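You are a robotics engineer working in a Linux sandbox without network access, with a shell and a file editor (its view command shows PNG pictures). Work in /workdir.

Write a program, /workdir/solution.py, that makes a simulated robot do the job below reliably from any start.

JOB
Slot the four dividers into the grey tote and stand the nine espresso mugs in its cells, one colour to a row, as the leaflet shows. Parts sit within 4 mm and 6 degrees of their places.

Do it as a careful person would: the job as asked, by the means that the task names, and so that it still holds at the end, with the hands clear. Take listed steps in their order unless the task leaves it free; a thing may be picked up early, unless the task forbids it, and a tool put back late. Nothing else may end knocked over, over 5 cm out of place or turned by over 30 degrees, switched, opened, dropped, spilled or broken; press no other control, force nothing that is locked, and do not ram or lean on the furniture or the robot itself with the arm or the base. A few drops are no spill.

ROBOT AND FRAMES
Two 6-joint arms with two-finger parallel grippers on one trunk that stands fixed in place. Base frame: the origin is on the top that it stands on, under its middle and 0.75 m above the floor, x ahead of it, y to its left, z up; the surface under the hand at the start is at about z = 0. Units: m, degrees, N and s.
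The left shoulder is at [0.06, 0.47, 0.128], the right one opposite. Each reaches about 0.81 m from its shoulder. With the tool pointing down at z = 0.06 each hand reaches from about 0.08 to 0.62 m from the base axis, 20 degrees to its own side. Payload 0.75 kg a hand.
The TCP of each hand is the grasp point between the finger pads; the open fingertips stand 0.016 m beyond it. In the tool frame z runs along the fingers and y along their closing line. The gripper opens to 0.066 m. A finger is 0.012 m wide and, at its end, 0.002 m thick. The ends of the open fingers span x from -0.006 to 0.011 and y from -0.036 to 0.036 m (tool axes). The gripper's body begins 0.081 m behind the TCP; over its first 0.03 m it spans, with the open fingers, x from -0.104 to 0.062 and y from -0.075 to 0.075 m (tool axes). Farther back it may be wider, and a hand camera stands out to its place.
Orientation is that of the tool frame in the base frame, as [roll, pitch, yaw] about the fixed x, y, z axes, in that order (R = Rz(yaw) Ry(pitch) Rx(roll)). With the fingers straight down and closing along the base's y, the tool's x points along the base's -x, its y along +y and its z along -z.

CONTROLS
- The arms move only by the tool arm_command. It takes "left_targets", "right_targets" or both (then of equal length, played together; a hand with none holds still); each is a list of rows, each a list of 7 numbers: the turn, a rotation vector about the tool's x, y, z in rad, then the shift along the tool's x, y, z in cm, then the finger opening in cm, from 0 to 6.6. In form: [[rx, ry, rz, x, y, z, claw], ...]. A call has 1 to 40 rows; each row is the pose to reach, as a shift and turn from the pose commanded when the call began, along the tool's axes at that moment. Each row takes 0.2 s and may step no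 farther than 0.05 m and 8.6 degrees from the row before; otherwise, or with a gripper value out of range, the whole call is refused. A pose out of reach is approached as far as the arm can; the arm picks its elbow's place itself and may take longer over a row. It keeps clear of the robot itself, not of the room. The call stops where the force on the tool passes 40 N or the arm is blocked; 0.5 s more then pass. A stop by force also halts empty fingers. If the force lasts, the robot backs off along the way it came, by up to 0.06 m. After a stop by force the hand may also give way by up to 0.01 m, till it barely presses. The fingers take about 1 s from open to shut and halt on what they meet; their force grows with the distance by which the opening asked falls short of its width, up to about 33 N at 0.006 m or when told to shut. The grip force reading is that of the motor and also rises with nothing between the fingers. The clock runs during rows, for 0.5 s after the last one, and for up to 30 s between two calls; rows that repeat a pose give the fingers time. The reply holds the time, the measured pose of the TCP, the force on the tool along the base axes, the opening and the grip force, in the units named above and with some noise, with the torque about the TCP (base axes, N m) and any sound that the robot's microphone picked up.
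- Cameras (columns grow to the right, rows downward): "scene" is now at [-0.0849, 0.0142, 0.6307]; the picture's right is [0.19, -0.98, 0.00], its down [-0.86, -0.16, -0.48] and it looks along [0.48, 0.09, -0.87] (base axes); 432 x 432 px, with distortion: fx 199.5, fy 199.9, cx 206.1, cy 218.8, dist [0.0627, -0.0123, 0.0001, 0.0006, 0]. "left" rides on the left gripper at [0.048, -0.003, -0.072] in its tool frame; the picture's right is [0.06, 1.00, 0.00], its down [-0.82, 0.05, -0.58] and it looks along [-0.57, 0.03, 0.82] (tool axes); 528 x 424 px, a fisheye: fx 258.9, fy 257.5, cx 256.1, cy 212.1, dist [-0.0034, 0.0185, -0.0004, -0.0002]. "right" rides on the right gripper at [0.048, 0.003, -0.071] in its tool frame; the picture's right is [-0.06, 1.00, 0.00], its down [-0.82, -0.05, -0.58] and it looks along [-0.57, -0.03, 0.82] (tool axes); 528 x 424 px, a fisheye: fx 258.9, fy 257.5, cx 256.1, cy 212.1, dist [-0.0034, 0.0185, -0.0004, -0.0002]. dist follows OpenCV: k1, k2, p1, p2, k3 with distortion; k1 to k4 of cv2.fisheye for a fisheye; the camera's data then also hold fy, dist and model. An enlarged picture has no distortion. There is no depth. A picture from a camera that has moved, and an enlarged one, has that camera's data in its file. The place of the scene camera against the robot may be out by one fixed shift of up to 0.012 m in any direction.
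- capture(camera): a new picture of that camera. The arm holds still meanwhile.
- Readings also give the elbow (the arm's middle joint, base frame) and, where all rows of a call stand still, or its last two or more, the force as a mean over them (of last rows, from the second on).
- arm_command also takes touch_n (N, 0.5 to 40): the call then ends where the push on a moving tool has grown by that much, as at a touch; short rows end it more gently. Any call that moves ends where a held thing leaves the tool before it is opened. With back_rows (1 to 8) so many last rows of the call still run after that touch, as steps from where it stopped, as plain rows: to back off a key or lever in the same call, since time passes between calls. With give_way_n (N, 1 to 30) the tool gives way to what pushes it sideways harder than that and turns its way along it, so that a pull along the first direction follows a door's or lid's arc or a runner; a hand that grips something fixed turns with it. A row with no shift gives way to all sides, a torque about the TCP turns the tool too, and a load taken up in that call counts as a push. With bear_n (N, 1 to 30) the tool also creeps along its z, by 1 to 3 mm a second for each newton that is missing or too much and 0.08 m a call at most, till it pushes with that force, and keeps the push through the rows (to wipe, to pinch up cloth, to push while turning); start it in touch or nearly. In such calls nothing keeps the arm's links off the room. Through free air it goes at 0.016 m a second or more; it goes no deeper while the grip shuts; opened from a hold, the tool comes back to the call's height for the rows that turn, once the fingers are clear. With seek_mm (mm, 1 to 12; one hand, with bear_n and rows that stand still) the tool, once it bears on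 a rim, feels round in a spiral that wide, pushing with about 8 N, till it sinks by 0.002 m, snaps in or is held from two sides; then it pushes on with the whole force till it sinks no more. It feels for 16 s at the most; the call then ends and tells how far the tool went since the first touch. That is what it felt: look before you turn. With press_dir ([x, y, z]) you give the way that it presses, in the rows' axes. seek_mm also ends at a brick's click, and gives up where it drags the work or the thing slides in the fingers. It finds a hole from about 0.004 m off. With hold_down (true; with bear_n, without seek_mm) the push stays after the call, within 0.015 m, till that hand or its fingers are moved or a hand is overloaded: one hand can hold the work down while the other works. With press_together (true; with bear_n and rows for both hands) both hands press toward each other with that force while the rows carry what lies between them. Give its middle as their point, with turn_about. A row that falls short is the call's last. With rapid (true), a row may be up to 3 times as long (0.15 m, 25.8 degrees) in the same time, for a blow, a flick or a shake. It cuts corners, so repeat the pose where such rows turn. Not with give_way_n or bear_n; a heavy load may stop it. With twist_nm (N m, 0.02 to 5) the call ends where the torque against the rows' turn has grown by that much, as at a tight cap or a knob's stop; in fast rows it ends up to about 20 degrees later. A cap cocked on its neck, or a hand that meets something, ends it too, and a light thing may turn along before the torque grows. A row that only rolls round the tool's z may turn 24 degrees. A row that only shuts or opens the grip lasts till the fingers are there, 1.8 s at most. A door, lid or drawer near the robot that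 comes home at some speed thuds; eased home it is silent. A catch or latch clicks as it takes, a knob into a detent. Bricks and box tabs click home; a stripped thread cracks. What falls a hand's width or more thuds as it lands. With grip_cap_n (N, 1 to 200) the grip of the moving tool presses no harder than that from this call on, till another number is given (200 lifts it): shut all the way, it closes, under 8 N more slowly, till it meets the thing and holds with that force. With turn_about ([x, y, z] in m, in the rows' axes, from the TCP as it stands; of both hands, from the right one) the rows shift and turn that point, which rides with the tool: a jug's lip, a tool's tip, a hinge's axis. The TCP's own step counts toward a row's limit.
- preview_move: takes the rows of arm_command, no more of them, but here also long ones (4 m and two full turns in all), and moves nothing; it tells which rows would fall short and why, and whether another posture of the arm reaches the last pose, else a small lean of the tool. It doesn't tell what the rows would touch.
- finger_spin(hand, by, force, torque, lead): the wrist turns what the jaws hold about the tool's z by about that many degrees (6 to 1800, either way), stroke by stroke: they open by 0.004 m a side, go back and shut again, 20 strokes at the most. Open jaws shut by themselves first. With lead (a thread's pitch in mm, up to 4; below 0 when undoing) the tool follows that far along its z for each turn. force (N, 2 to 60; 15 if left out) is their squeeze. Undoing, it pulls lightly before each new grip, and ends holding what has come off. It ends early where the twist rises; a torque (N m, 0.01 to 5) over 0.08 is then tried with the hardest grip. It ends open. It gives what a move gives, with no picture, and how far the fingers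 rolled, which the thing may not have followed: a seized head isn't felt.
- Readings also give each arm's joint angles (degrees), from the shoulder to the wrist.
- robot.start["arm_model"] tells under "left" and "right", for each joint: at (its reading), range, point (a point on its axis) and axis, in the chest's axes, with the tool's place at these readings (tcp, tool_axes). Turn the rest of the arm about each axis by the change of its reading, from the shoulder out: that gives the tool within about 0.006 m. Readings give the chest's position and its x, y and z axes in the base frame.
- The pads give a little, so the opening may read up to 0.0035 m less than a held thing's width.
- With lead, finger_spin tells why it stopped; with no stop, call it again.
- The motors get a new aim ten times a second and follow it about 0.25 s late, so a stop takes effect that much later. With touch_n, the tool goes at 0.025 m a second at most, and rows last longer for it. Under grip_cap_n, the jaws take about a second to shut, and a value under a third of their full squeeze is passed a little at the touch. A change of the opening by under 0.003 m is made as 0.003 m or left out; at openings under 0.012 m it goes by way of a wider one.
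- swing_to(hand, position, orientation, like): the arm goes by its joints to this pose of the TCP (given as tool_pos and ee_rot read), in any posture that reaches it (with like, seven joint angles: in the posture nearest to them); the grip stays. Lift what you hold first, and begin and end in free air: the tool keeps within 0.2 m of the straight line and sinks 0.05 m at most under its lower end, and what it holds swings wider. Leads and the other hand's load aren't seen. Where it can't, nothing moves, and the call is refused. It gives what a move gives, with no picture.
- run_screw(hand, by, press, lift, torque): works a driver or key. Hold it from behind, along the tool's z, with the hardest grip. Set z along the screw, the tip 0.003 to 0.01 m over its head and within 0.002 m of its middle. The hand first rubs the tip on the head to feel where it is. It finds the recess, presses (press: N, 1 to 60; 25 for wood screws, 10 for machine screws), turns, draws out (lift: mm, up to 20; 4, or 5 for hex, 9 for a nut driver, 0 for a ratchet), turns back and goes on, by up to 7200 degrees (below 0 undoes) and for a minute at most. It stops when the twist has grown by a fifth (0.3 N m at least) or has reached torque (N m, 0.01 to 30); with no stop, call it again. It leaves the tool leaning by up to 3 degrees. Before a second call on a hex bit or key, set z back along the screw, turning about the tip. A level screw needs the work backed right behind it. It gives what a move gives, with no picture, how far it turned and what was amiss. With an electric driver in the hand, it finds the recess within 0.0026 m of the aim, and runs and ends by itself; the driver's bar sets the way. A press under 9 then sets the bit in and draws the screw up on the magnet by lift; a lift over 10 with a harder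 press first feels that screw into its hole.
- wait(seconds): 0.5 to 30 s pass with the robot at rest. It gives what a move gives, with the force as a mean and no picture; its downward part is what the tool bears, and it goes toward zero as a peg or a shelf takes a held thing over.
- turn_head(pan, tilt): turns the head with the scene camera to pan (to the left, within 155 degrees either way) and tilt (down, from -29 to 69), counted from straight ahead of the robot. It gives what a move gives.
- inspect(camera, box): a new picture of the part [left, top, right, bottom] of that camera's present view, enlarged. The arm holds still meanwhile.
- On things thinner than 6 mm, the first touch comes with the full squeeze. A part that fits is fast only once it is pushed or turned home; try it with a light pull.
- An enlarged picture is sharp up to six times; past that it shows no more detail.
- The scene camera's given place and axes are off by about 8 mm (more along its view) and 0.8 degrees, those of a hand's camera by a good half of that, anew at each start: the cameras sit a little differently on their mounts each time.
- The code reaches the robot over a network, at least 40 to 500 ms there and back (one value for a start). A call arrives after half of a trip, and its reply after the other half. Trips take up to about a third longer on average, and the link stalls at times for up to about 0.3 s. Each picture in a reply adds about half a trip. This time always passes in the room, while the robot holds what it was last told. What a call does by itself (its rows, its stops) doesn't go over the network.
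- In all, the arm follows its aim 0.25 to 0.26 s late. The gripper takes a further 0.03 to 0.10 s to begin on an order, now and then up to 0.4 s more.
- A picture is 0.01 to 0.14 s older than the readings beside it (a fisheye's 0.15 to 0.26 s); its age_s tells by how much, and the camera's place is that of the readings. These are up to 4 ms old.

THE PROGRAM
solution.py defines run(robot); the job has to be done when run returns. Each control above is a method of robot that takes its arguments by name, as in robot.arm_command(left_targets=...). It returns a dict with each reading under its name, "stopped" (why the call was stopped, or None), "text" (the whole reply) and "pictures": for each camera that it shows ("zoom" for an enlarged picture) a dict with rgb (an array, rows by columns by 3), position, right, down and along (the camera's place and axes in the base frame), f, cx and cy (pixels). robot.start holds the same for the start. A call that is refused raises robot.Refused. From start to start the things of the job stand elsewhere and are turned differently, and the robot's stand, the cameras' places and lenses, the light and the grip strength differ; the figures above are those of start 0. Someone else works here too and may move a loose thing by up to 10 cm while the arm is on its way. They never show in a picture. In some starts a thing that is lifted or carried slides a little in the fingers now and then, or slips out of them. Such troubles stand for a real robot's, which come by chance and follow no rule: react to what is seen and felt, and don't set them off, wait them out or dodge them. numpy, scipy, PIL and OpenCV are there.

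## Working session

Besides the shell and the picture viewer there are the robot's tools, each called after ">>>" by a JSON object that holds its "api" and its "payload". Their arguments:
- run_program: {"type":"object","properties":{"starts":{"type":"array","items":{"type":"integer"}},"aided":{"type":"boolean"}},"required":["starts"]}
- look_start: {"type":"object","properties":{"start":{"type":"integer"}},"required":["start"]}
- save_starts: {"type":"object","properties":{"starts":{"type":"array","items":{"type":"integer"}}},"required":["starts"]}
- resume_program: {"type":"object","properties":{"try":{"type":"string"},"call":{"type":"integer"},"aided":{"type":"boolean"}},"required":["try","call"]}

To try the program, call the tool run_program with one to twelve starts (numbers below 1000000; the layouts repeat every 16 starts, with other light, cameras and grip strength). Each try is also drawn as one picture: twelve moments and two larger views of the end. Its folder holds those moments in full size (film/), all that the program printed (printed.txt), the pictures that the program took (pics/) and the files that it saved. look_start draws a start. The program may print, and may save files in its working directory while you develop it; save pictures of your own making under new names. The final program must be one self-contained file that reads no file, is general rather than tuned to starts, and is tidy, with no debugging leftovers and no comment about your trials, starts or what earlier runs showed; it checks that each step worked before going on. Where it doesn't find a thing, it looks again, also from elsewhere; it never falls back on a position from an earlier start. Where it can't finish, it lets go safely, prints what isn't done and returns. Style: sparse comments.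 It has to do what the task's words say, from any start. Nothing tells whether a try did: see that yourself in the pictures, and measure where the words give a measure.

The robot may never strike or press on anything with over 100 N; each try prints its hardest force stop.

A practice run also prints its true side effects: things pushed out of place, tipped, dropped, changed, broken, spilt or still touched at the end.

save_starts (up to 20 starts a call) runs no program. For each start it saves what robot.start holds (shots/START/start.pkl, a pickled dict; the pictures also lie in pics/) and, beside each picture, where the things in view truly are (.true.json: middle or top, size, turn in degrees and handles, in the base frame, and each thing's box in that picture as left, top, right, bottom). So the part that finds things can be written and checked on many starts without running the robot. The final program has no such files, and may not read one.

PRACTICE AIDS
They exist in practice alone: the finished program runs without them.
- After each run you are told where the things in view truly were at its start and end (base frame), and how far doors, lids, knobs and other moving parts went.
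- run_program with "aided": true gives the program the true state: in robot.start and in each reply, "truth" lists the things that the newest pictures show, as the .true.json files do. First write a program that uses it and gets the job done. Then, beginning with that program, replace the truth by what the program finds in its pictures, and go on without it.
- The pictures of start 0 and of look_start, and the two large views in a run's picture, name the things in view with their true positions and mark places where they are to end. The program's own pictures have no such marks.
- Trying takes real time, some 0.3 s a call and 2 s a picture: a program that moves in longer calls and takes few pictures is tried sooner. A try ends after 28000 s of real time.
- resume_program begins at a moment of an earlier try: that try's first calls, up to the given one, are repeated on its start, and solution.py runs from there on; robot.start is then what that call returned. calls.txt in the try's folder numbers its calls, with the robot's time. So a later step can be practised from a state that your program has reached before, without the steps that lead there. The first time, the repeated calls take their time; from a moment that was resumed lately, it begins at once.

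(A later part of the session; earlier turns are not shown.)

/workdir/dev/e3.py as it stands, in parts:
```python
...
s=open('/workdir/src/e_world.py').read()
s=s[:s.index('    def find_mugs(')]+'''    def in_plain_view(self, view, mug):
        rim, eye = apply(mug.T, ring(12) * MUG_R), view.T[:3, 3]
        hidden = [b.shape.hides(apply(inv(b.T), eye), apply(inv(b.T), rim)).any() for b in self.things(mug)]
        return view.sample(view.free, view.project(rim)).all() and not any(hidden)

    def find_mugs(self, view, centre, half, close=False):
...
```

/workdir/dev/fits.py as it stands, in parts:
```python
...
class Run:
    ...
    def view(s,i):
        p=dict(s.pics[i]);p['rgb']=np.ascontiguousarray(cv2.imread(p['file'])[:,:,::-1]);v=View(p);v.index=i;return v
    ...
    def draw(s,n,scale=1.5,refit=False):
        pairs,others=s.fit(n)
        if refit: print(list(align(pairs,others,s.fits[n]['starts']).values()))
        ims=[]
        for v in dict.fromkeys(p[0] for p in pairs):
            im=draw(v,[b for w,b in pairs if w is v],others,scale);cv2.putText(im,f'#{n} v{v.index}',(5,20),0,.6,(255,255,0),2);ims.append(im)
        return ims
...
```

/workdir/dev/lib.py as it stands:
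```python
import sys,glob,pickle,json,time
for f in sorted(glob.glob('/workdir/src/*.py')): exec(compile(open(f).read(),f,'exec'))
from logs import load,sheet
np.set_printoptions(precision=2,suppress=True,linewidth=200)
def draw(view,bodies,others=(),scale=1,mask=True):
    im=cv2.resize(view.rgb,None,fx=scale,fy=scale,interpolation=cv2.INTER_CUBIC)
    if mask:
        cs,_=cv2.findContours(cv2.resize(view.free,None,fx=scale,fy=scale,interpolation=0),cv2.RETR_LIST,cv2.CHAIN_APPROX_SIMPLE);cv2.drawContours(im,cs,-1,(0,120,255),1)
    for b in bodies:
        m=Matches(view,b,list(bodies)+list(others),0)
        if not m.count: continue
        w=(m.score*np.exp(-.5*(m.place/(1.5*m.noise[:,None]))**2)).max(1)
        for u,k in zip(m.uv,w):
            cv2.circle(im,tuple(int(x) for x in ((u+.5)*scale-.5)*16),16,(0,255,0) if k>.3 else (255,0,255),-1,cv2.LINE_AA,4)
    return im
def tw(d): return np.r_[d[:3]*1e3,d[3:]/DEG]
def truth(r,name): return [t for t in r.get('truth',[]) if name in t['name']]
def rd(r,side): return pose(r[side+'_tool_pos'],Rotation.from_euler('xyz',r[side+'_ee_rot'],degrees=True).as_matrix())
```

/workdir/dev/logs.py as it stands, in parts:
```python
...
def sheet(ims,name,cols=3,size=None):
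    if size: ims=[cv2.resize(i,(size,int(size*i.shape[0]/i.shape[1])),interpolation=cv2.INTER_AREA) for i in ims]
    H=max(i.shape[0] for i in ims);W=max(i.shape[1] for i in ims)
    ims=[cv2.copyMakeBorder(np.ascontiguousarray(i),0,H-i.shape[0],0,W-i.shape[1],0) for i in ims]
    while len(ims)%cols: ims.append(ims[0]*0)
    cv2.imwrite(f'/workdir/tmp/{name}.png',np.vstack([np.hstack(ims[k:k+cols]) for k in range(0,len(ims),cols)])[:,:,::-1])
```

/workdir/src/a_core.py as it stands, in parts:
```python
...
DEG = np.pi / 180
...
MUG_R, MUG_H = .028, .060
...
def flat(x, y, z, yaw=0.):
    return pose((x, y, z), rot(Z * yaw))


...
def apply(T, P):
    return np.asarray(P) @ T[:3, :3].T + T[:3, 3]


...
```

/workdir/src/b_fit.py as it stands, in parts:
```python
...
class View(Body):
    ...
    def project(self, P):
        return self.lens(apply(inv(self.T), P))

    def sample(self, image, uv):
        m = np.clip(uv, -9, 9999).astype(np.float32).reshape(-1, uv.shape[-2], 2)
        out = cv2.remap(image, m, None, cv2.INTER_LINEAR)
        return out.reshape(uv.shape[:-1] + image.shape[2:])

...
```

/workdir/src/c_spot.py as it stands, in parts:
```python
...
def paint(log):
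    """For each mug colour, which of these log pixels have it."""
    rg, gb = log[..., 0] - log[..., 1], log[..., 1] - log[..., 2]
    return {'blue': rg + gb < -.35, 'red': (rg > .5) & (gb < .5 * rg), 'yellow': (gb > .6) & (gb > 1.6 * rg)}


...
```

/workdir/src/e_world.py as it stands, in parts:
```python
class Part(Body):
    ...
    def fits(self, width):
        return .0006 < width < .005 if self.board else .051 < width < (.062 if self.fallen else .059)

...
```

View /workdir/runs/016_start20/film.png

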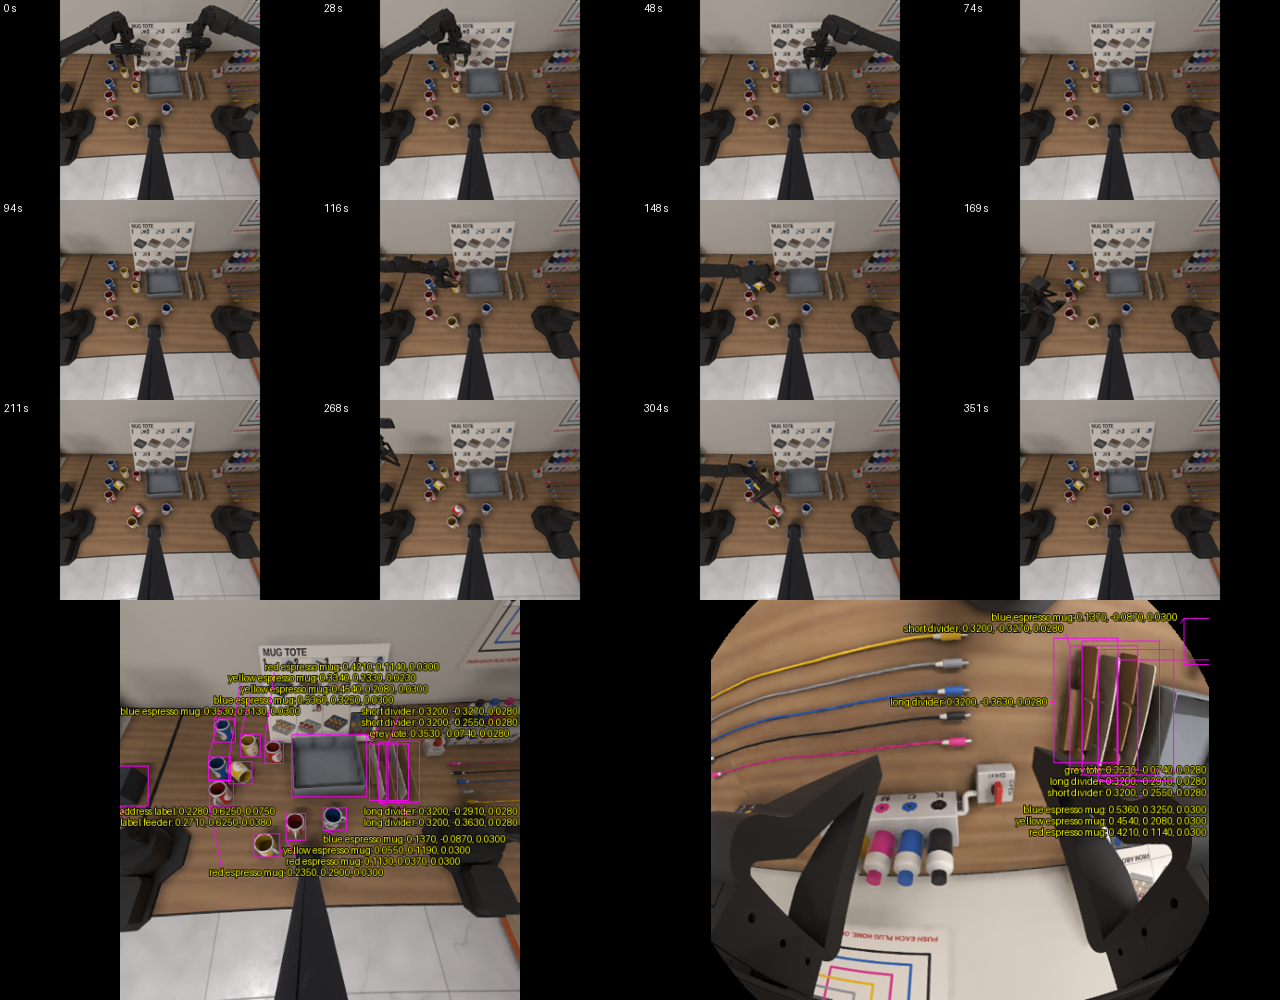

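```bash
cd /workdir && cat src/e_world.py; sed -n '/\[104/,/LAY red/p' runs/016_start20/out.txt | cut -c1-220 | head -40
```

```text
class Part(Body):
    """A mug or a divider; seat is its pose in the tote once it stands there."""

    def __init__(self, T, kind):
        self.kind, self.board, self.fallen = kind, kind in LENGTH, T[2, 2] < .5
        self.wide, self.narrow = (.022, .016) if self.board else (OPEN, OPEN if self.fallen else .0605)
        self.seat, self.origin, self.missed = None, None, 0
        super().__init__(T, shape=BoardShape(kind) if self.board else MugShape('rings', 'sides' if self.fallen else 'handle'))

    def fits(self, width):
        return .0006 < width < .005 if self.board else .051 < width < (.062 if self.fallen else .059)

    def loosen(self, shift, turn):
        return self.reset(self.T, spread(shift, turn, np.eye(3) if self.fallen else self.T[:3, :3]))


def surprise(body):
    """Squared distance of a fitted pose from its guess, in deviations."""
    return (np.linalg.lstsq(body.root, gap(body.guess, body.T), rcond=None)[0] ** 2).sum()


def apart(A, B, points):
    """How far these points of a thing lie apart in two of its poses."""
    return norm(apply(A, points) - apply(B, points)).max()


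class World:
    """The things on the table, as the cameras have last shown them."""
    TILES = [np.array([x, y, 0]) for y in (.07, .39, -.25) for x in (.48, .13)]
    RIM = lattice(TOTE * [-.5, -.5, 1], TOTE * [.5, .5, 1], (2, 2, 1))

    def __init__(self, robot, arms):
        self.robot, self.arms = robot, arms
        self.scene = View(robot.start['pictures']['scene'])
        self.tote = self.leaflet = None
        self.parts = []

    def things(self, *but):
        return [b for b in (self.tote, self.leaflet, *self.parts) if b and b not in but]

    def loose(self, kind):
        return [p for p in self.parts if p.kind == kind and p.seat is None]

    def lacks(self, kind):
        return sum(p.kind == kind for p in self.parts) < (2 if kind in LENGTH else 3)

    def forget(self, *parts):
        self.parts = [p for p in self.parts if p not in parts]

    def in_tote(self, point, margin=0.):
        return (np.abs(apply(inv(self.tote.T), point)[:2]) < TOTE[:2] / 2 + margin).all()

    def clearance(self, arm, q, opening=None, but=None):
        """The least distance from the arm, and what it holds, to anything else."""
        P, radius = arm.cloud(q, opening)
        post = np.c_[P[:, 0] + .15 * P[:, 2], P[:, 1]]
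        gaps = [P[:, 2], .75 - P[:, 0], norm(post) - np.where(P[:, 2] < .05, .055, .04)]
        gaps += [room_at(P, [thing]) for thing in self.things(but, arm.load)]
        return min((np.min(gaps, 0) - radius).min(), arm.own_room(q, opening))

    def zoom(self, centre, half):
        """An enlarged scene picture of a square on the table, with the arms masked."""
        uv = self.scene.project(np.r_[centre[:2], 0] + lattice((-half, -half, 0), (half, half, .07)))
        size = np.array(self.scene.rgb.shape[1::-1])
        side = min(np.ptp(uv, axis=0).max(), size.min() - 1)
        low = np.clip((uv.min(0) + uv.max(0) - side) / 2, 0, size - 1 - side)
        reply = self.robot.inspect(camera='scene', box=[int(v) for v in (*low, *(low + side))])
        return self.masked(View(reply['pictures']['zoom']).reset(self.scene.T), self.arms)

    def masked(self, view, arms):
        for arm in arms:
            for solid in arm.solids():
                view.block(solid, 4)
        return view

    def look(self, arm):
        return self.masked(arm.look(), [a for a in self.arms if a is not arm])

    def best_outline(self, view, shape, centre, half, yaws, root):
        found = [(0., None)]
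        for T in spot_outline(view, shape, centre, half, yaws):
            body = Body(T, spread([.008, .008, 0], [0, 0, 3]), shape)
            view.reset(self.scene.T, root)
            share, count = align([(view, body)], self.things(self.tote), 30)[view, body]
            found.append((share * min(1, count / 50), body))
        return max(found, key=lambda f: f[0])

    def find_tote(self):
        """Finds the tote, and from its known size corrects the scene camera's height and tilt."""
        for pan in (None, 0, 20, -20):
            if pan is not None:
                self.robot.turn_head(pan=pan, tilt=55)
                self.scene = View(self.robot.capture(camera='scene')['pictures']['scene'])
            root = spread([.008, .008, .018], .8, self.scene.T[:3, :3])
            centre, yaws = np.array([.33, 0]), np.arange(-135, 45, 5) * DEG
            share, tote = self.best_outline(self.zoom(centre, .36), ToteShape(), centre, .26, yaws, root)
            if share < .5:
                continue
            view = self.zoom(tote.T[:3, 3], .17).reset(self.scene.T, root)
            tote.reset(tote.T, spread([.01, .01, 0], [0, 0, 2]))
            if align([(view, tote)], starts=200)[view, tote][0] > .6:
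                self.scene.reset(view.T)
                self.tote = tote.reset(tote.T)
                return
        raise Trouble('the tote is not to be seen')

    def find_leaflet(self):
        view = self.masked(View(self.robot.capture(camera='scene')['pictures']['scene']).reset(self.scene.T), self.arms)
        share, leaflet = self.best_outline(view, LeafletShape(), np.array([.52, 0]), .2,
                                           np.arange(-24, 25, 4) * DEG, spread(.002, .2))
        if share > .45:
            self.leaflet = leaflet

    def tote_at_rest(self, view=None):
        """Measures the tote anew and tells whether it is where it last was."""
        tote, before = self.tote, self.tote.T
        view = view or self.zoom(before[:3, 3], .16)
        tote.reset(before, spread([.003, .003, 0], [0, 0, 1]))
        share, count = align([(view, tote)], self.things(), 30)[view, tote]
        if count < 25 and (share > .5 or count < 10):
            tote.T = before
        elif share < .6:
            yaws = yaw_of(before) + np.arange(-30, 31, 5) * DEG
            parts, self.parts = self.parts, [a.load for a in self.arms if a.load]
            share, found = self.best_outline(self.zoom(before[:3, 3], .28), tote.shape, before[:2, 3], .13, yaws,
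                                             np.zeros((6, 0)))
            self.parts = parts
            if share < .4:
                tote.reset(before)
                raise Trouble('lost sight of the tote')
            tote.T = found.T
        still = apart(tote.T, before, self.RIM) < .0015
        tote.reset(before if still else tote.T)
        for part in self.parts:
            if part.seat is not None:
                part.reset(tote.T @ part.seat)
        if not still:
            for arm in self.arms:
                arm.doubt_place()
        return still

    def await_tote(self):
        for _ in range(12):
            if self.tote_at_rest():
                return
            self.robot.wait(seconds=1)
        raise Trouble('the tote does not come to rest')

    def turn_handle(self, view, mug):
        votes = handle_votes(view, mug, self.things())
        votes = sum(np.roll(votes, k) * np.exp(-.5 * (k / 1.2) ** 2) for k in range(-3, 4)) / 3
        unseen = sum(np.roll(votes, k) for k in range(-10, 11)) / 200
        turns = wrap(np.arange(90) * 4 * DEG)
        turn = turns[np.argmax(votes + unseen + .02 * np.cos(turns))]
        if abs(turn) > 6 * DEG:
            mug.reset(mug.T @ flat(0, 0, 0, turn))

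    def in_plain_view(self, view, mug):
        rim = apply(mug.T, ring(12) * MUG_R)
        return view.sample(view.free, view.project(rim)).all() and not hidden(view.T[:3, 3], rim, self.things(mug)).any()

    def find_mugs(self, view, centre, half, close=False):
        """Renews the loose mugs within a square of this view; only a close view corrects the known ones."""
        def inside(T, margin):
            return np.abs(T[:2, 3] - centre[:2]).max() < half + margin

        held, root = [arm.load for arm in self.arms], view.root
        known, seen, fresh = [p for p in self.parts if not (p.board or p.fallen)], [], []
        view.reset(view.T)
        for point, colour in spot_mugs(view, centre, half + .05):
            mug = Part(flat(*point[:2], MUG_H + FLOOR * self.in_tote(point)), colour)
            mug.shape = MugShape('rings')
            printed = self.leaflet and room_at(point[None], [self.leaflet])[0] < .02
            if printed or align([(view, mug.loosen([.003, .003, 0], 0))], starts=10)[view, mug][0] < .35:
                continue
            same = [p for p in known if p.kind == colour and norm((p.T - mug.T)[:2, 3]) < (.04 if close else .022)]
            if same:
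                seen.append(same[0])
                if close and same[0].seat is None and same[0] not in held:
                    fresh.append(same[0].reset(flat(*mug.T[:3, 3], yaw_of(same[0].T))))
            elif inside(mug.T, .015):
                mug.shape = MugShape()
                fresh.append(mug)
                self.parts.append(mug)
        for mug in known:
            if mug in seen:
                mug.missed = 0
            elif mug.seat is None and mug not in held and inside(mug.T, 0) and self.in_plain_view(view, mug):
                mug.missed += 1
                if mug.missed > 1 or sum(p.kind == mug.kind for p in self.parts) > 3:
                    self.forget(mug)
        for mug in fresh:
            self.turn_handle(view, mug)
        view.reset(view.T, root)
        return seen + fresh

    def find_fallen(self, views, colour, centre, half):
        """Notes a mug that lies on its side within a square of these views."""
        for view in views:
            for mug in self.parts:
                if mug.kind == colour:
                    view.block(apply(mug.T, mug.shape.hull), 2)
        share, T = spot_fallen(views, colour, centre, half, self.things())
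        if share > .3:
            self.parts.append(Part(T, colour))
            return self.parts[-1]

    def find_boards(self, view, centre, half):
        """The dividers that stand side by side in their rack within a square of this view."""
        def fit(T):
            board = Part(T, board_kind(view, T)).loosen([.008, .002, 0], [0, 0, 1])
            share, count = align([(view, board)], [self.tote], 30)[view, board]
            return share * min(1, count / 60) / (.7 if board.kind == 'long' else 1), board

        view.reset(view.T)
        rough = [T for T in spot_boards(view, centre, half) if not self.in_tote(T[:3, 3], .008)]
        share, best = max(map(fit, rough), key=lambda f: f[0], default=(0, None))
        if share < .6:
            return []
        offsets = [inv(best.T) @ T for T in rough]
        rack = [fit(best.T @ pose(Y * D[1, 3])) for D in offsets
                if abs(D[1, 0]) < .1 and abs(D[0, 3]) < .1 and abs(D[1, 3]) < .13]
        return [board for share, board in rack if share > .43]

    def renew_mugs(self):
        for centre in self.TILES:
            self.find_mugs(self.zoom(centre, .21), centre, .18)

    def renew_boards(self):
        for centre in lattice((.36, -.25, 0), (.18, .39, 0), (2, 3, 1)):
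            found = self.find_boards(self.zoom(centre, .2), centre, .21)
            if found:
                self.parts = found + [p for p in self.parts if not p.board or p.seat is not None]
                return

    def survey(self, boards):
        self.forget(*(p for p in self.parts if p.fallen))
        self.await_tote()
        self.find_leaflet()
        for _ in range(2):
            self.renew_mugs()
        for colour, _ in ROWS:
            for centre in self.TILES:
                if self.lacks(colour):
                    self.find_fallen([self.zoom(centre, .21)], colour, centre, .18)
        if boards:
            self.renew_boards()
[104 t=145] clear_hands
[107 t=155] survey False
  parts s(347,-250,0) s(347,-321,0) l(350,-286,-0) l(350,-357,-0) y(475,219,-44) r(441,124,12) y(83,128,-120) r(140,263,-112) b(163,-75,-96) b(371,313,-124) r(266,291,164) b(558,327,-120) y(315,216,28)
[121 t=155] survey False
  parts s(347,-250,0) s(347,-321,0) l(350,-286,-0) l(350,-357,-0) y(475,219,-44) r(441,124,12) y(83,128,-120) r(140,263,-112) b(163,-75,-96) b(371,313,-124) r(266,291,164) b(558,327,-120) y(315,216,28)
LAY red [139.7 263.3] [156.9 103.3] 39.87498853463932 59.99999999999999 0.012645402115763173
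```

```bash
cd /workdir && cat src/c_spot.py; cat dev/fits.py; cat dev/logwrap.py
```

```text
def plan_of(view, z, centre, half, step):
    """The log picture resampled on a level square, with its points and which of them are in view."""
    ticks = np.arange(-half, half + step / 2, step)
    P = np.stack(np.broadcast_arrays(centre[0] + ticks[:, None], centre[1] + ticks, z), -1)
    uv = view.project(P)
    seen = (view.sample(view.free, uv) > 0) & ((P - view.T[:3, 3]) @ view.T[:3, 2] > .01)
    return view.sample(view.log, uv), P, seen


def peaks(score, floor, radius, limit):
    top = cv2.dilate(score.astype(np.float32), np.ones((2 * radius + 1,) * 2, np.uint8))
    found, kept = np.argwhere((score.astype(np.float32) >= top) & (score > floor)), []
    for at in sorted(map(tuple, found), key=lambda k: -score[k]):
        if len(kept) < limit and all(np.abs(np.subtract(at, k)).max() > radius for k in kept):
            kept.append(at)
    return kept


def spot_outline(view, shape, centre, half, yaws, limit=6):
    """Rough poses of a large shape on the table, best first, from its blurred outline."""
    step = .008
    scale = view.focal[0] / norm(np.r_[centre[:2], 0] - view.T[:3, 3])
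    blur = max(1., .6 * step * scale)
    soft = cv2.GaussianBlur(view.log, (0, 0), blur)
    slopes = [np.gradient(soft, axis=a) * 2.5 * blur * view.free[..., None] for a in (1, 0)]
    ticks = np.arange(-half, half + step / 2, step)
    shifts = np.stack(np.broadcast_arrays(ticks[:, None], ticks, 0.), -1)
    scores = []
    for yaw in yaws:
        T = flat(*centre[:2], 0, yaw)
        E = shape.edges(apply(inv(T), view.T[:3, 3]))
        E = E[::max(1, len(E) // 45)]
        P = apply(T, E[:, :3])
        uv = view.project(P)
        normal = unit(view.project(P + E[:, 3:6] @ T[:3, :3].T * 1e-4) - uv)[:, ::-1] * [1, -1]
        normal *= np.sign((normal * (view.project(P + E[:, 6:9] @ T[:3, :3].T * 1e-4) - uv)).sum(1))[:, None]
        uv = view.project(shifts[:, :, None] + P)
        slope = sum((view.sample(s, uv) * (E[:, 9:12] * n[:, None])).sum(-1) for s, n in zip(slopes, normal.T))
        slope = np.maximum(slope, 0)
        scores.append((slope / (slope + .15)) @ E[:, 13] / E[:, 13].sum())
    scores = np.array(scores)
    found = [(scores[(k, *at)], flat(*(centre[:2] + shifts[at][:2]), 0, yaws[k]))
             for k in range(len(yaws)) for at in peaks(scores[k], .2, 3, 2)]
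    return [T for _, T in sorted(found, key=lambda f: -f[0])[:limit]]


def paint(log):
    """For each mug colour, which of these log pixels have it."""
    rg, gb = log[..., 0] - log[..., 1], log[..., 1] - log[..., 2]
    return {'blue': rg + gb < -.35, 'red': (rg > .5) & (gb < .5 * rg), 'yellow': (gb > .6) & (gb > 1.6 * rg)}


def spot_mugs(view, centre, half, z=MUG_H):
    """Rough rim centres and colours of upright mugs: white rings round a coloured inside."""
    step = .002
    log, P, seen = plan_of(view, z, centre, half, step)
    white = log.min(2)
    wide = cv2.dilate(white, np.ones((2, 2), np.uint8))
    total, count = np.zeros(white.shape), np.zeros(white.shape)
    for d in ring(20)[:, :2] / step:
        rim, inside = (tuple(-np.round(d * r).astype(int)) for r in (.0255, .017))
        ok = np.roll(seen, rim, (0, 1)) & np.roll(seen, inside, (0, 1))
        total += ok * np.clip((np.roll(wide, rim, (0, 1)) - np.roll(white, inside, (0, 1))) / .9, -1, 1)
        count += ok
    found = []
    for at in peaks(cv2.GaussianBlur(total / np.maximum(count, 15), (0, 0), .7), .55, 12, 30):
        uv = view.project(P[at] + np.array([ring(16) * r for r in (.008, .013, .017, .0195)]))
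        share, colour = max((hits.mean(1).max(), colour) for colour, hits in paint(view.sample(view.log, uv)).items())
        if share > .45:
            found.append((P[at], colour))
    return found


def lying(x, y, heading, roll):
    """A mug on its side: its middle at x, y, its mouth towards the heading, its handle rolled up from below."""
    return flat(x, y, MUG_R, heading) @ pose(X * MUG_H / 2, rot(Y * 90 * DEG) @ rot(Z * roll))


def spot_fallen(views, colour, centre, half, others):
    """How well the paint in these views matches a mug that lies on its side, and its likeliest pose."""
    P, normal, coloured = MugShape().paintwork()
    hits = [np.dstack([paint(v.log)[colour], np.ptp(v.log, axis=2) < .3]) for v in views]
    votes = [cv2.GaussianBlur((2. * h - 1) * v.free[..., None], (0, 0), .8) for h, v in zip(hits, views)]

    def match(x, y, heading, roll, shifts, others=()):
        T, total, count = lying(x, y, heading, roll), 0, 0
        points, facing = apply(T, P), normal @ T[:3, :3].T
        for view, vote in zip(views, votes):
            weight = (facing * unit(view.T[:3, 3] - points)).sum(1)
            count += weight[weight > .2].sum()
            weight *= (weight > .2) & ~hidden(view.T[:3, 3], points, others)
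            found = view.sample(vote, view.project(shifts[:, None] + points))
            total = total + np.where(coloured, found[..., 0], found[..., 1]) @ weight
        return total.max() / count, (*((x, y) + shifts[total.argmax(), :2]), heading, roll)

    grid = centre * [1, 1, 0] + lattice((-half, -half, .04), (half, half, .04), (60, 60, 1))
    amount = sum(v.sample(h[..., 0] * np.float32(v.free), v.project(grid)) for h, v in zip(hits, views))
    amount = cv2.GaussianBlur((amount * (room_at(grid, others) > 0)).reshape(60, 60), (0, 0), .6 / half)
    rough, fine = (lattice((-r, -r, 0), (r, r, 0), (n, n, 1)) for r, n in ((.04, 17), (.006, 7)))
    found = []
    for at in peaks(amount, .04, int(1.2 / half), 3):
        at = grid.reshape(60, 60, 3)[at]
        shifts = rough[room_at(at + rough, others) > .018]
        found += [match(*at[:2], heading * DEG, roll * DEG, shifts) for heading in range(0, 360, 12)
                  for roll in (60, -60, 100, -100, 140, -140, 180) if len(shifts)]
    for step, keep in ((5 * DEG, 12), (3 * DEG, 3)):
        found = [match(x, y, heading + turn, roll + more, fine, others)
                 for _, (x, y, heading, roll) in sorted(found)[-keep:]
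                 for turn in (-step, 0, step) for more in (-2.5 * step, 0, 2.5 * step)]
    share, best = max(found, default=(0, (0, 0, 0, 0)))
    return share, lying(*best)


def handle_votes(view, mug, others):
    """Evidence for each of 90 turns of the handle about the mug's axis: a pale line, darker on both sides."""
    shape, eye = mug.shape, view.T[:3, 3]
    P, along = shape.handle_line(10)
    turns = np.array([mug.T[:3, :3] @ rot(Z * a) for a in np.arange(90) * 4 * DEG])
    P = (np.einsum('aij,nj->ani', turns, P) + mug.T[:3, 3]).reshape(-1, 3)
    side = unit(np.cross(np.einsum('aij,nj->ani', turns, along).reshape(-1, 3), eye - P)) * .0058
    uv = [view.project(P + k * side) for k in (0, 1, -1)]
    mid, a, b = (view.sample(view.log, u) for u in uv)
    seen = np.all([view.sample(view.free, u) > 0 for u in uv], 0) & ~hidden(eye, P, {mug, *others})
    pale = np.clip(1.5 - np.ptp(mid, axis=1) / .4, 0, 1)
    ridge = [np.clip((mid - flank).mean(1) / .25, 0, 1) for flank in (a, b)]
    return (seen * (pale * (.15 + .85 * ridge[0] * ridge[1]) - .25)).reshape(90, -1).sum(1)


def board_kind(view, T):
    """'long' for a brown top edge, 'short' for a white one, told against the ground round it."""
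    along = np.linspace(-.09, .09, 25)[:, None] * X
    top = np.median(view.sample(view.log, view.project(apply(T, along))), 0)
    return 'long' if top[0] - top[2] > .38 else 'short'


def spot_boards(view, centre, half, z=RACK_TOP):
    """Rough poses of dividers standing on edge: pale lines of their length."""
    step = .001
    log, P, seen = plan_of(view, z, centre, half, step)
    red, n = np.ascontiguousarray(log[..., 0]), len(log)
    found = []
    for angle in np.arange(-90, 90, 1.5):
        M = cv2.getRotationMatrix2D((n / 2 - .5, n / 2 - .5), -angle, 1)
        turned = cv2.blur(cv2.warpAffine(red, M, (n, n)), (1, 5))
        ok = cv2.warpAffine(seen.astype(np.float32), M, (n, n)) > .99
        ok &= np.roll(ok, 4, 1) & np.roll(ok, -4, 1)
        ridge = np.clip((turned - np.maximum(np.roll(turned, 4, 1), np.roll(turned, -4, 1))) / .1, 0, 1) * ok
        ridge = cv2.dilate(ridge, np.ones((1, 3), np.uint8))
        score = 1.6 * cv2.blur(ridge, (1, 222), borderType=0) - .6 * cv2.blur(ridge, (1, 270), borderType=0) * 1.2
        for row, col in peaks(cv2.GaussianBlur(score, (0, 0), 1), .35, 12, 6):
            v, u = cv2.invertAffineTransform(M) @ [col, row, 1]
            found.append((score[row, col], flat(*(P[0, 0, :2] + np.array([u, v]) * step), z, angle * DEG)))
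    kept = []
    for _, T in sorted(found, key=lambda f: -f[0]):
        if all(abs(apply(inv(K), T[:3, 3])[1]) > .012 or norm(K[:3, 3] - T[:3, 3]) > .2 for K in kept):
            kept.append(T)
    return kept[:10]


from lib import *
class Run:
    def __init__(s,run):
        s.L=load(run,rgb=False);s.pics={};s.fits={};s.truth={}
        for n,kw,r in s.L:
            for p in r.get('pictures',{}).values(): s.pics[p['index']]=p;s.truth[p['index']]=r
            if n=='note' and kw['name']=='fit': s.fits[kw['n']]=kw
    def view(s,i):
        p=dict(s.pics[i]);p['rgb']=np.ascontiguousarray(cv2.imread(p['file'])[:,:,::-1]);v=View(p);v.index=i;return v
    def fit(s,n):
        f=s.fits[n];O=[]
        for o in f['objs']:
            if o['free'] is not None:
                b=s.view(o['index']);b.free=cv2.imdecode(o['free'],0)
            else:
                c,d=o['shape'];sh=globals()[c]
                sh=sh(d['kind']) if c=='BoardShape' else sh(d['opening']) if c=='FingerShape' else sh(*d.get('drawn',('rings','handle')[:1+d.get('handle',1)])) if c=='MugShape' else sh()
                b=Body(o['T'],shape=sh)
            b.reset(o['guess'],o['root']);b.T=o['T'].copy();b.name=o['name'];O.append(b)
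        return [(O[i],O[j]) for i,j in f['pairs']],[b for b in O if not isinstance(b,View)]
    def draw(s,n,scale=1.5,refit=False):
        pairs,others=s.fit(n)
        if refit: print(list(align(pairs,others,s.fits[n]['starts']).values()))
        ims=[]
        for v in dict.fromkeys(p[0] for p in pairs):
            im=draw(v,[b for w,b in pairs if w is v],others,scale);cv2.putText(im,f'#{n} v{v.index}',(5,20),0,.6,(255,255,0),2);ims.append(im)
        return ims
if __name__=='__main__':
    r=Run(sys.argv[1]);ims=[]
    for a in sys.argv[2:]:
        ims+=[r.view(int(a[1:])).rgb] if a[0]=='v' else r.draw(int(a),1.25)
    sheet(ims,'a',min(3,len(ims)))


class _Log:
    def __init__(self, robot):
        import pickle
        self._r, self._pk = robot, pickle
        self.start, self.Refused = robot.start, robot.Refused
        self._f = open('log.pkl', 'wb')
        self.npic, self.ncall, self.clock = 0, 0, 0
        self._put('start', {}, robot.start)

    def _put(self, name, kw, r):
        for p in (r.get('pictures') or {}).values():
            p['index'] = self.npic
            self.npic += 1
        self.clock = r.get('clock', self.clock)
        r = dict(r)
        r['pictures'] = {c: {k: v for k, v in p.items() if k != 'rgb'} for c, p in (r.get('pictures') or {}).items()}
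        self._pk.dump((name, kw, r), self._f)
        self._f.flush()

    def note(self, name, **kw):
        self._put('note', dict(kw, name=name), {})

    def __getattr__(self, name):
        def call(**kw):
            self.ncall += 1
            try:
                r = getattr(self._r, name)(**kw)
            except self.Refused as e:
                self._put('refused', dict(kw, name=name, why=str(e)), {})
                print('REFUSED', name, e)
                raise
            self._put(name, kw, r)
            return r
        return call


_run, _align, _vinit = run, align, View.__init__
np.set_printoptions(precision=1, suppress=True, linewidth=200)


def _tw(d):
    return np.r_[d[:3] * 1e3, d[3:] / DEG]


def run(robot):
    import sys, traceback, time
    global align
    log, real, t0 = _Log(robot), sys.stdout, time.time()
    sys.stdout = open('out.txt', 'w', buffering=1)
    count = [0]

    def vinit(self, pic):
        _vinit(self, pic)
        self.index = pic.get('index')
    View.__init__ = vinit

    def name(b):
        return f'v{b.index}' if isinstance(b, View) else getattr(b, 'kind', type(b.shape).__name__[:4])

    def align(pairs, others=(), starts=60):
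        res = _align(pairs, others, starts)
        objs = list(dict.fromkeys([b for p in pairs for b in p] + list(others)))
        rec = [dict(name=name(b), T=b.T.copy(), guess=b.guess.copy(), root=b.root, index=getattr(b, 'index', None),
                    free=cv2.imencode('.png', b.free)[1] if isinstance(b, View) else None,
                    shape=(type(b.shape).__name__, dict(vars(b.shape))) if b.shape else None) for b in objs]
        who = sys._getframe(1).f_code.co_name
        log.note('fit', n=count[0], who=who, objs=rec, pairs=[(objs.index(v), objs.index(b)) for v, b in pairs],
                 res=[res[p] for p in pairs], starts=starts)
        if who not in ('find_mugs', 'best_outline') and not (who == 'tote_at_rest' and norm(gap(pairs[0][1].guess, pairs[0][1].T)[:3]) < .0005 and res[pairs[0]][0] > .7):
            movers = [b for b in dict.fromkeys(b for p in pairs for b in p) if b.root.shape[1]]
            print(f'    #{count[0]} {who}', ' '.join(f'{name(v)}:' + ','.join(f'{name(b)[0]}{res[w, b][0] * 100:.0f}/{res[w, b][1]}' for w, b in pairs if w is v) for v in dict.fromkeys(p[0] for p in pairs)),
                  '|', ' '.join(f'{name(b)}({norm(gap(b.guess, b.T)[:3]) * 1e3:.1f} {norm(gap(b.guess, b.T)[3:]) / DEG:.1f})' for b in movers))
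        count[0] += 1
        return res

    def trace(cls, fn):
        inner = getattr(cls, fn)

        def outer(self, *a, **k):
            t = time.process_time()
            if fn == 'follow':
                before = self.q.copy()
            if fn not in ('next_carry', 'astray', 'approach', 'miss', 'verify', 'follow', 'await_tote', 'release', 'tote_at_rest', 'find_fallen'):
                print(f'[{log.ncall} t={log.clock:.0f}] {fn}', *[getattr(x, 'side', None) or getattr(x, 'kind', None) or (x if isinstance(x, (str, int)) else '') for x in a])
            try:
                r = inner(self, *a, **k)
            except Trouble as e:
                if not hasattr(e, 'seen'):
                    e.seen = True
                    print(f'TROUBLE [{log.ncall}]', e)
                    real.write(f'[{log.ncall}] {fn}: {str(e)[:70]}\n')
                raise
            if fn == 'follow':
                log.note('lag', side=self.side, q=self.q, want=a[0][-1], aim=self.solve(self.command, self.q, self.chain), push=self.push, before=before, load=self.load and self.load.kind, learn=k.get('learn', True), hold=k.get('hold', 2), who=sys._getframe(1).f_code.co_name)
            if fn == 'tote_at_rest' and not r:
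                print(f'  [{log.ncall}] tote now', self.tote.T[:2, 3] * 1e3, f'{yaw_of(self.tote.T) / DEG:.1f}')
            if fn == 'next_carry':
                c = r[1]
                g = c.grip
                print(f'[{log.ncall} t={log.clock:.0f}] PLAN', c.part.kind, r[0], c.part.T[:2, 3] * 1e3, f'{yaw_of(c.part.T) / DEG:.0f}', c.arm.side, 'turn %.0f lean %.0f shift %.0f' % (yaw_of(g) / DEG, np.arcsin(g[2, 0]) / DEG, g[0, 3] * 1e3), 'final' if c.spot is None else f'stage {c.spot[:2, 3] * 1e3}' + ' lying' * int(c.spot[2, 2] < .5) + ' fallen' * int(c.part.fallen), f'{time.process_time() - t:.1f}s')
            if fn == 'miss':
                h = a[0].shape.hull
                print('  miss', '%.0f' % (a[2] * 1e3), (r[np.lexsort((h[:, 0], h[:, 2]))[[0, 11]]].ravel() if a[0].board else np.r_[r[:8].mean(0), r[8:16].mean(0), r[-1]]) * 1e3)
            if fn == 'astray' and sys._getframe(1).f_code.co_name != 'verify':
                print('  astray %.2f' % r, _tw(gap(np.eye(4), inv(self.world.tote.T @ a[1]) @ a[0].T)))
            if fn == 'verify':
                print('  VERIFY', a[0].kind, r, _tw(gap(a[1], inv(self.world.tote.T) @ a[0].T)))
            if fn == 'find_fallen' and r:
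                print('  FALLEN', r.kind, [v.index for v in a[0]], apply(r.T, -Z * .03)[:2] * 1e3, 'heading %.0f roll %.0f' % (np.arctan2(r.T[1, 2], r.T[0, 2]) / DEG, np.arctan2(-r.T[2, 1], -r.T[2, 0]) / DEG))
            if fn == 'approach':
                print('  approach', _tw(gap(self.tool, a[0])))
            if fn == 'survey':
                print('  parts', ' '.join('%s(%.0f,%.0f,%.0f)' % (p.kind[0], *p.T[:2, 3] * 1e3, yaw_of(p.T) / DEG) for p in self.parts if p.seat is None))
            if fn in ('survey', 'verify', 'fetch'):
                w = getattr(self, 'world', self)
                log.note('world', fn=fn, tote=w.tote.T, parts=[(p.kind, p.T, p.seat) for p in w.parts], leaflet=w.leaflet and w.leaflet.T)
            return r
        setattr(cls, fn, outer)
    for cls, fns in ((Job, 'calibrate fetch put_in set_down put_back release verify clear_hands next_carry astray miss search study check_all'), (World, 'survey await_tote tote_at_rest find_fallen'), (Arm, 'approach follow')):
        for fn in fns.split():
            trace(cls, fn)
    try:
        _run(log)
    except Exception:
        traceback.print_exc(file=sys.stdout)
        real.write(traceback.format_exc()[-500:])
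    sys.stdout.close()
    sys.stdout = real
    print(open('out.txt').read().splitlines()[-1], f'| calls {log.ncall} pics {log.npic} t {log.clock:.0f} real {time.time() - t0:.0f}')
```

```bash
cd /workdir && cat > dev/t40.py <<'E'
from fits import *
r=Run('016_start20')
out=[]
for n,f in r.fits.items():
    if f['who']=='find_mugs':
        o=f['objs'][1]
        if abs(o['T'][0,3]-.315)<.02 and abs(o['T'][1,3]-.216)<.02: print(n,o['name'],o['T'][:2,3],f['res'],f['objs'][0]['name']);out.append(n)
sheet(r.draw(out[0],1.5)+r.draw(out[-1],1.5),'a',2)
import collections
E
cd dev && python3 t40.py
```

```text
121 yellow [0.31 0.22] [(np.float64(0.33747932701821837), 99)] v58
126 yellow [0.32 0.22] [(np.float64(0.3942662589465549), 99)] v59
132 yellow [0.31 0.22] [(np.float64(0.36252492577411677), 99)] v60
135 yellow [0.32 0.22] [(np.float64(0.41523740287951816), 99)] v61
140 yellow [0.31 0.22] [(np.float64(0.34146811535108024), 99)] v64
145 yellow [0.32 0.22] [(np.float64(0.39640288919111705), 99)] v65
151 yellow [0.31 0.22] [(np.float64(0.361511291042534), 99)] v66
155 yellow [0.32 0.22] [(np.float64(0.4191374307426648), 99)] v67
166 yellow [0.31 0.22] [(np.float64(0.3356262038454711), 99)] v72
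171 yellow [0.32 0.22] [(np.float64(0.39568530594848506), 99)] v73
177 yellow [0.31 0.22] [(np.float64(0.36189928305677954), 99)] v74
180 yellow [0.32 0.22] [(np.float64(0.4216523603856419), 99)] v75
185 yellow [0.31 0.22] [(np.float64(0.3331651280697476), 99)] v78
190 yellow [0.32 0.22] [(np.float64(0.3967973472916004), 99)] v79
196 yellow [0.31 0.22] [(np.float64(0.36143661020976675), 99)] v80
199 yellow [0.32 0.22] [(np.float64(0.42155830040438885), 99)] v81
213 yellow [0.31 0.22] [(np.float64(0.3364714761085251), 99)] v88
217 yellow [0.32 0.22] [(np.float64(0.3952234758126672), 99)] v89
223 yellow [0.31 0.22] [(np.float64(0.3600789780422877), 99)] v90
225 yellow [0.32 0.22] [(np.float64(0.4200776671045264), 99)] v91
230 yellow [0.31 0.22] [(np.float64(0.3386049276351678), 99)] v94
234 yellow [0.32 0.22] [(np.float64(0.39744120148107354), 99)] v95
240 yellow [0.31 0.22] [(np.float64(0.36277152915771643), 99)] v96
242 yellow [0.32 0.22] [(np.float64(0.4221235194233966), 99)] v97
256 yellow [0.31 0.22] [(np.float64(0.3374306407263791), 99)] v108
260 yellow [0.32 0.22] [(np.float64(0.3973513069847746), 99)] v109
266 yellow [0.31 0.22] [(np.float64(0.36517814339989063), 99)] v110
268 yellow [0.32 0.22] [(np.float64(0.4179971262230085), 99)] v111
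273 yellow [0.31 0.22] [(np.float64(0.3382211511904012), 99)] v114
277 yellow [0.32 0.22] [(np.float64(0.39616820413386844), 99)] v115
283 yellow [0.31 0.22] [(np.float64(0.3606372621220214), 99)] v116
285 yellow [0.32 0.22] [(np.float64(0.42003512255865316), 99)] v117
292 yellow [0.31 0.22] [(np.float64(0.3376449620810039), 99)] v126
297 yellow [0.32 0.22] [(np.float64(0.3967433064395321), 99)] v127
303 yellow [0.31 0.22] [(np.float64(0.3664180463798886), 99)] v128
305 yellow [0.32 0.22] [(np.float64(0.4193638160668491), 99)] v129
317 yellow [0.31 0.22] [(np.float64(0.33380231204069166), 99)] v134
322 yellow [0.32 0.22] [(np.float64(0.3936920708412296), 99)] v135
328 yellow [0.31 0.22] [(np.float64(0.3624955727650205), 99)] v136
330 yellow [0.32 0.22] [(np.float64(0.418445102544882), 99)] v137
335 yellow [0.31 0.22] [(np.float64(0.33511805184425686), 99)] v140
340 yellow [0.32 0.22] [(np.float64(0.3935317919875505), 99)] v141
346 yellow [0.31 0.22] [(np.float64(0.3611494097480413), 99)] v142
348 yellow [0.32 0.22] [(np.float64(0.4162298757951744), 99)] v143
```

View /workdir/tmp/a.png

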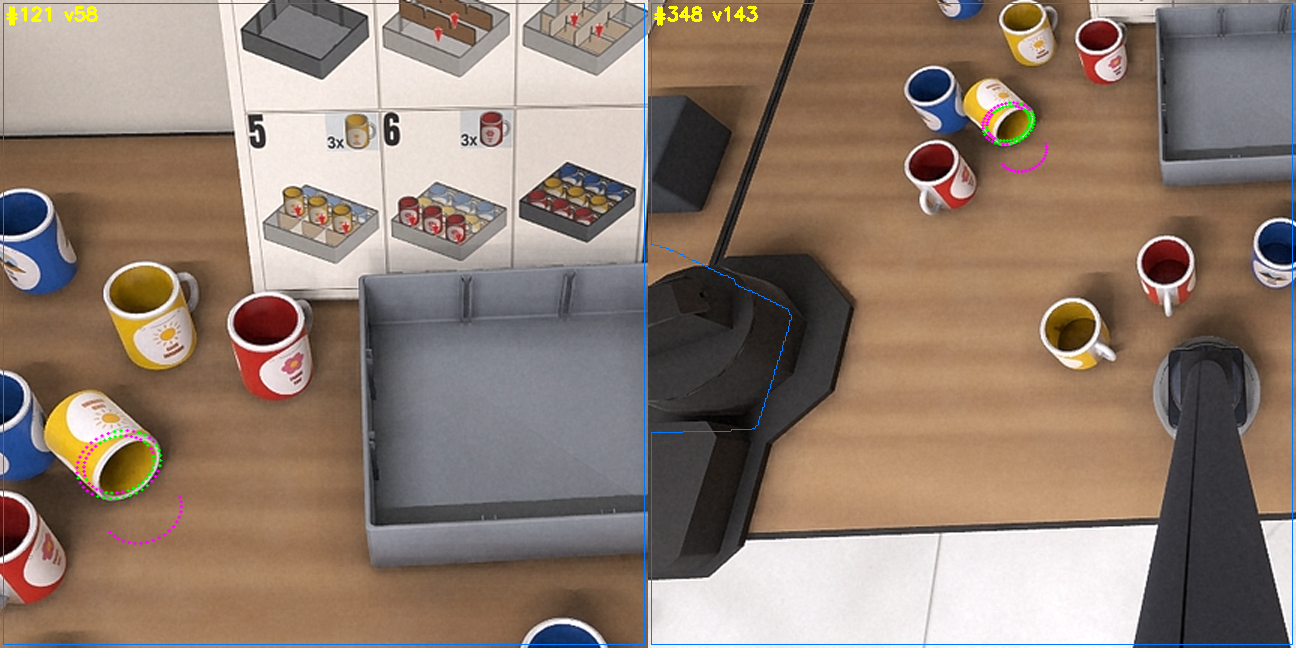

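```bash
cd /workdir/dev && cat > t41.py <<'E'
from fits import *
import glob
sh=[];cl=[]
for run in sorted(glob.glob('../runs/015_*')+glob.glob('../runs/016_*')):
    run=run.split('/')[-1]
    try: r=Run(run)
    except Exception as e: print(run,e);continue
    lo={}
    for n,f in r.fits.items():
        if f['who']=='find_mugs':
            o=f['objs'][1];s=f['res'][0]
            close='fisheye' in str(r.pics[f['objs'][0]['index']].get('model'))
            (cl if close else sh).append(s[0])
            if .35<s[0]<.55: lo.setdefault((o['name'][0],round(o['T'][0,3],2),round(o['T'][1,3],2),close),[]).append(s[0])
    print(run,' '.join('%s(%.2f,%.2f)%s:%d:%.2f'%(k[0],k[1],k[2],'C'*k[3],len(v),max(v)) for k,v in lo.items()))
print(np.histogram(sh,np.arange(0,1.01,.05))[0]);print(np.histogram(cl,np.arange(0,1.01,.05))[0])
E
python3 t41.py 2>&1 | cut -c1-400
```

```text
015_start10 
015_start11 y(0.08,0.13)C:1:0.51 b(0.12,0.33)C:1:0.45 y(0.26,0.38)C:1:0.47 y(0.35,-0.12)C:3:0.52 b(0.42,-0.04)C:3:0.53 y(0.35,0.04)C:1:0.53
015_start13 r(0.29,0.36)C:1:0.51
015_start14 b(0.11,0.32)C:1:0.41 y(0.64,0.26)C:5:0.51 y(0.37,0.17)C:3:0.54 y(0.37,0.18)C:1:0.53 y(0.39,0.06)C:20:0.54 y(0.39,-0.02)C:12:0.54 b(0.46,0.06)C:1:0.55
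015_start15 r(0.23,0.21)C:2:0.36 r(0.43,0.09)C:3:0.54 r(0.40,0.31)C:2:0.51
015_start2 r(0.28,0.27)C:1:0.49 y(0.42,0.02)C:34:0.50 r(0.33,-0.13)C:13:0.55 y(0.41,-0.14)C:17:0.51 y(0.41,-0.06)C:17:0.54
015_start3 
015_start4 
015_start6 y(0.34,-0.05):2:0.54 y(0.21,0.49)C:1:0.53
015_start7 
015_start8 
015_start9 y(0.09,0.31)C:1:0.53 b(0.29,0.26)C:1:0.50
016_start17 
016_start18 
016_start20 y(0.32,0.22):22:0.42 y(0.31,0.22):11:0.37
016_start23 
[   0    0    1   97   23   37   30   22   11    0    2   11   71  382 2115 2878 1644  601   52    1]
[  0   0   0  22  15   4   0   2  24  50  70 114 111 182 240 131 105  28   3   0]
```

```bash
cd /workdir/dev && cat > t42.py <<'E'
from fits import *
import glob
def walled(view, rim):
    toward = view.T[:3, 3] - rim
    wall = [apply(flat(*rim, np.arctan2(toward[1], toward[0]) + turn * DEG), np.array([MUG_R,0,0]) - Z * depth)
            for turn in (-30, 0, 30) for depth in (.015, .025, .035, .045)]
    log = view.sample(view.log, view.project(np.array(wall)))
    return np.any([*paint(log).values(), np.ptp(log, axis=1) < .3], 0).mean()
res={0:[],1:[]}
for run in sorted(glob.glob('../runs/015_*')+glob.glob('../runs/016_*')):
    run=run.split('/')[-1]
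    r=Run(run);lo={};cache={};tote=None
    for n,kw,_ in r.L:
        if n=='note' and kw['name']=='world': tote=kw['tote'];break
    k=0
    for n,f in r.fits.items():
        if f['who']=='find_mugs' and f['res'][0][0]>.35:
            o=f['objs'][1];i=f['objs'][0]['index']
            if o['T'][2,3]>MUG_H+.001: continue
            close='fisheye' in str(r.pics[i].get('model'))
            if not close and i%3: continue
            if i not in cache: cache={i:r.view(i)}
            v=cache[i];v.T=f['objs'][0]['T']
            w=walled(v,o['T'][:3,3]);res[close].append(w)
            if w<.55: lo.setdefault((o['name'][0],round(o['T'][0,3],2),round(o['T'][1,3],2),close),[]).append((w,n))
    print(run,' '.join('%s(%.2f,%.2f)%s:%d:%.2f-%.2f#%d'%(k[0],k[1],k[2],'C'*k[3],len(v),min(v)[0],max(v)[0],min(v)[1]) for k,v in lo.items()))
for c in (0,1): print(np.histogram(res[c],np.arange(-.5,13)/12)[0])
E
time python3 t42.py 2>&1 | cut -c1-400
```

```text
015_start10 y(0.15,0.00)C:1:0.33-0.33#409 r(0.42,0.12)C:1:0.00-0.00#471 r(0.14,0.15)C:1:0.33-0.33#491 r(0.15,0.00)C:1:0.00-0.00#503 r(0.34,0.40)C:1:0.33-0.33#581
015_start11 b(0.12,0.33)C:1:0.33-0.33#224 y(0.51,0.29)C:1:0.25-0.25#450
015_start13 b(0.19,0.06)C:1:0.50-0.50#119 y(0.09,0.17)C:1:0.42-0.42#318 y(0.10,0.26)C:1:0.08-0.08#405
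015_start14 b(0.11,0.32)C:1:0.42-0.42#382 r(0.26,0.20)C:1:0.33-0.33#851 r(0.19,0.00)C:1:0.33-0.33#861 y(0.29,0.41)C:1:0.50-0.50#891 r(0.34,0.31)C:1:0.50-0.50#892 y(0.28,0.41)C:5:0.33-0.50#1277
015_start15 y(0.05,0.30):2:0.50-0.50#190 y(0.30,0.11)C:1:0.33-0.33#233 r(0.40,0.31)C:1:0.50-0.50#350 r(0.43,0.09)C:1:0.17-0.17#403 r(0.15,0.00)C:1:0.08-0.08#418
015_start2 y(0.19,-0.00)C:1:0.42-0.42#223 r(0.42,0.27)C:1:0.42-0.42#321 r(0.28,0.27)C:1:0.00-0.00#363 r(0.19,-0.00)C:1:0.42-0.42#416
015_start3 r(0.26,0.30)C:1:0.42-0.42#666
015_start4 y(0.08,0.13)C:1:0.42-0.42#504 r(0.13,0.26)C:1:0.33-0.33#609 r(0.15,0.00)C:1:0.00-0.00#620
015_start6 y(0.20,0.39):2:0.50-0.50#135 y(0.32,0.22)C:1:0.42-0.42#278 y(0.20,0.39)C:1:0.33-0.33#279 b(0.52,0.31)C:1:0.33-0.33#340 r(0.42,0.22)C:1:0.42-0.42#376 y(0.15,-0.00)C:1:0.42-0.42#414 r(0.09,0.09)C:1:0.00-0.00#528 r(0.42,0.34)C:1:0.25-0.25#551
015_start7 y(0.15,0.07)C:1:0.50-0.50#297 r(0.41,0.46)C:1:0.50-0.50#488
015_start8 
015_start9 y(0.09,0.31):8:0.25-0.25#132 y(0.43,0.25)C:1:0.33-0.33#458 y(0.15,-0.00)C:1:0.08-0.08#558 r(0.39,0.41)C:1:0.00-0.00#716
016_start17 
016_start18 
016_start20 y(0.31,0.22):4:0.00-0.00#132 y(0.32,0.22):7:0.00-0.00#180 r(0.15,0.04):2:0.50-0.50#320
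016_start23 
[ 11   0   0   8   0   0   6  23  63 131 132 389 457]
[  6   3   1   2  12  11   9  44  56  48  57  69 116]
real	0m11.734s
user	0m10.804s
sys	0m0.755s
```

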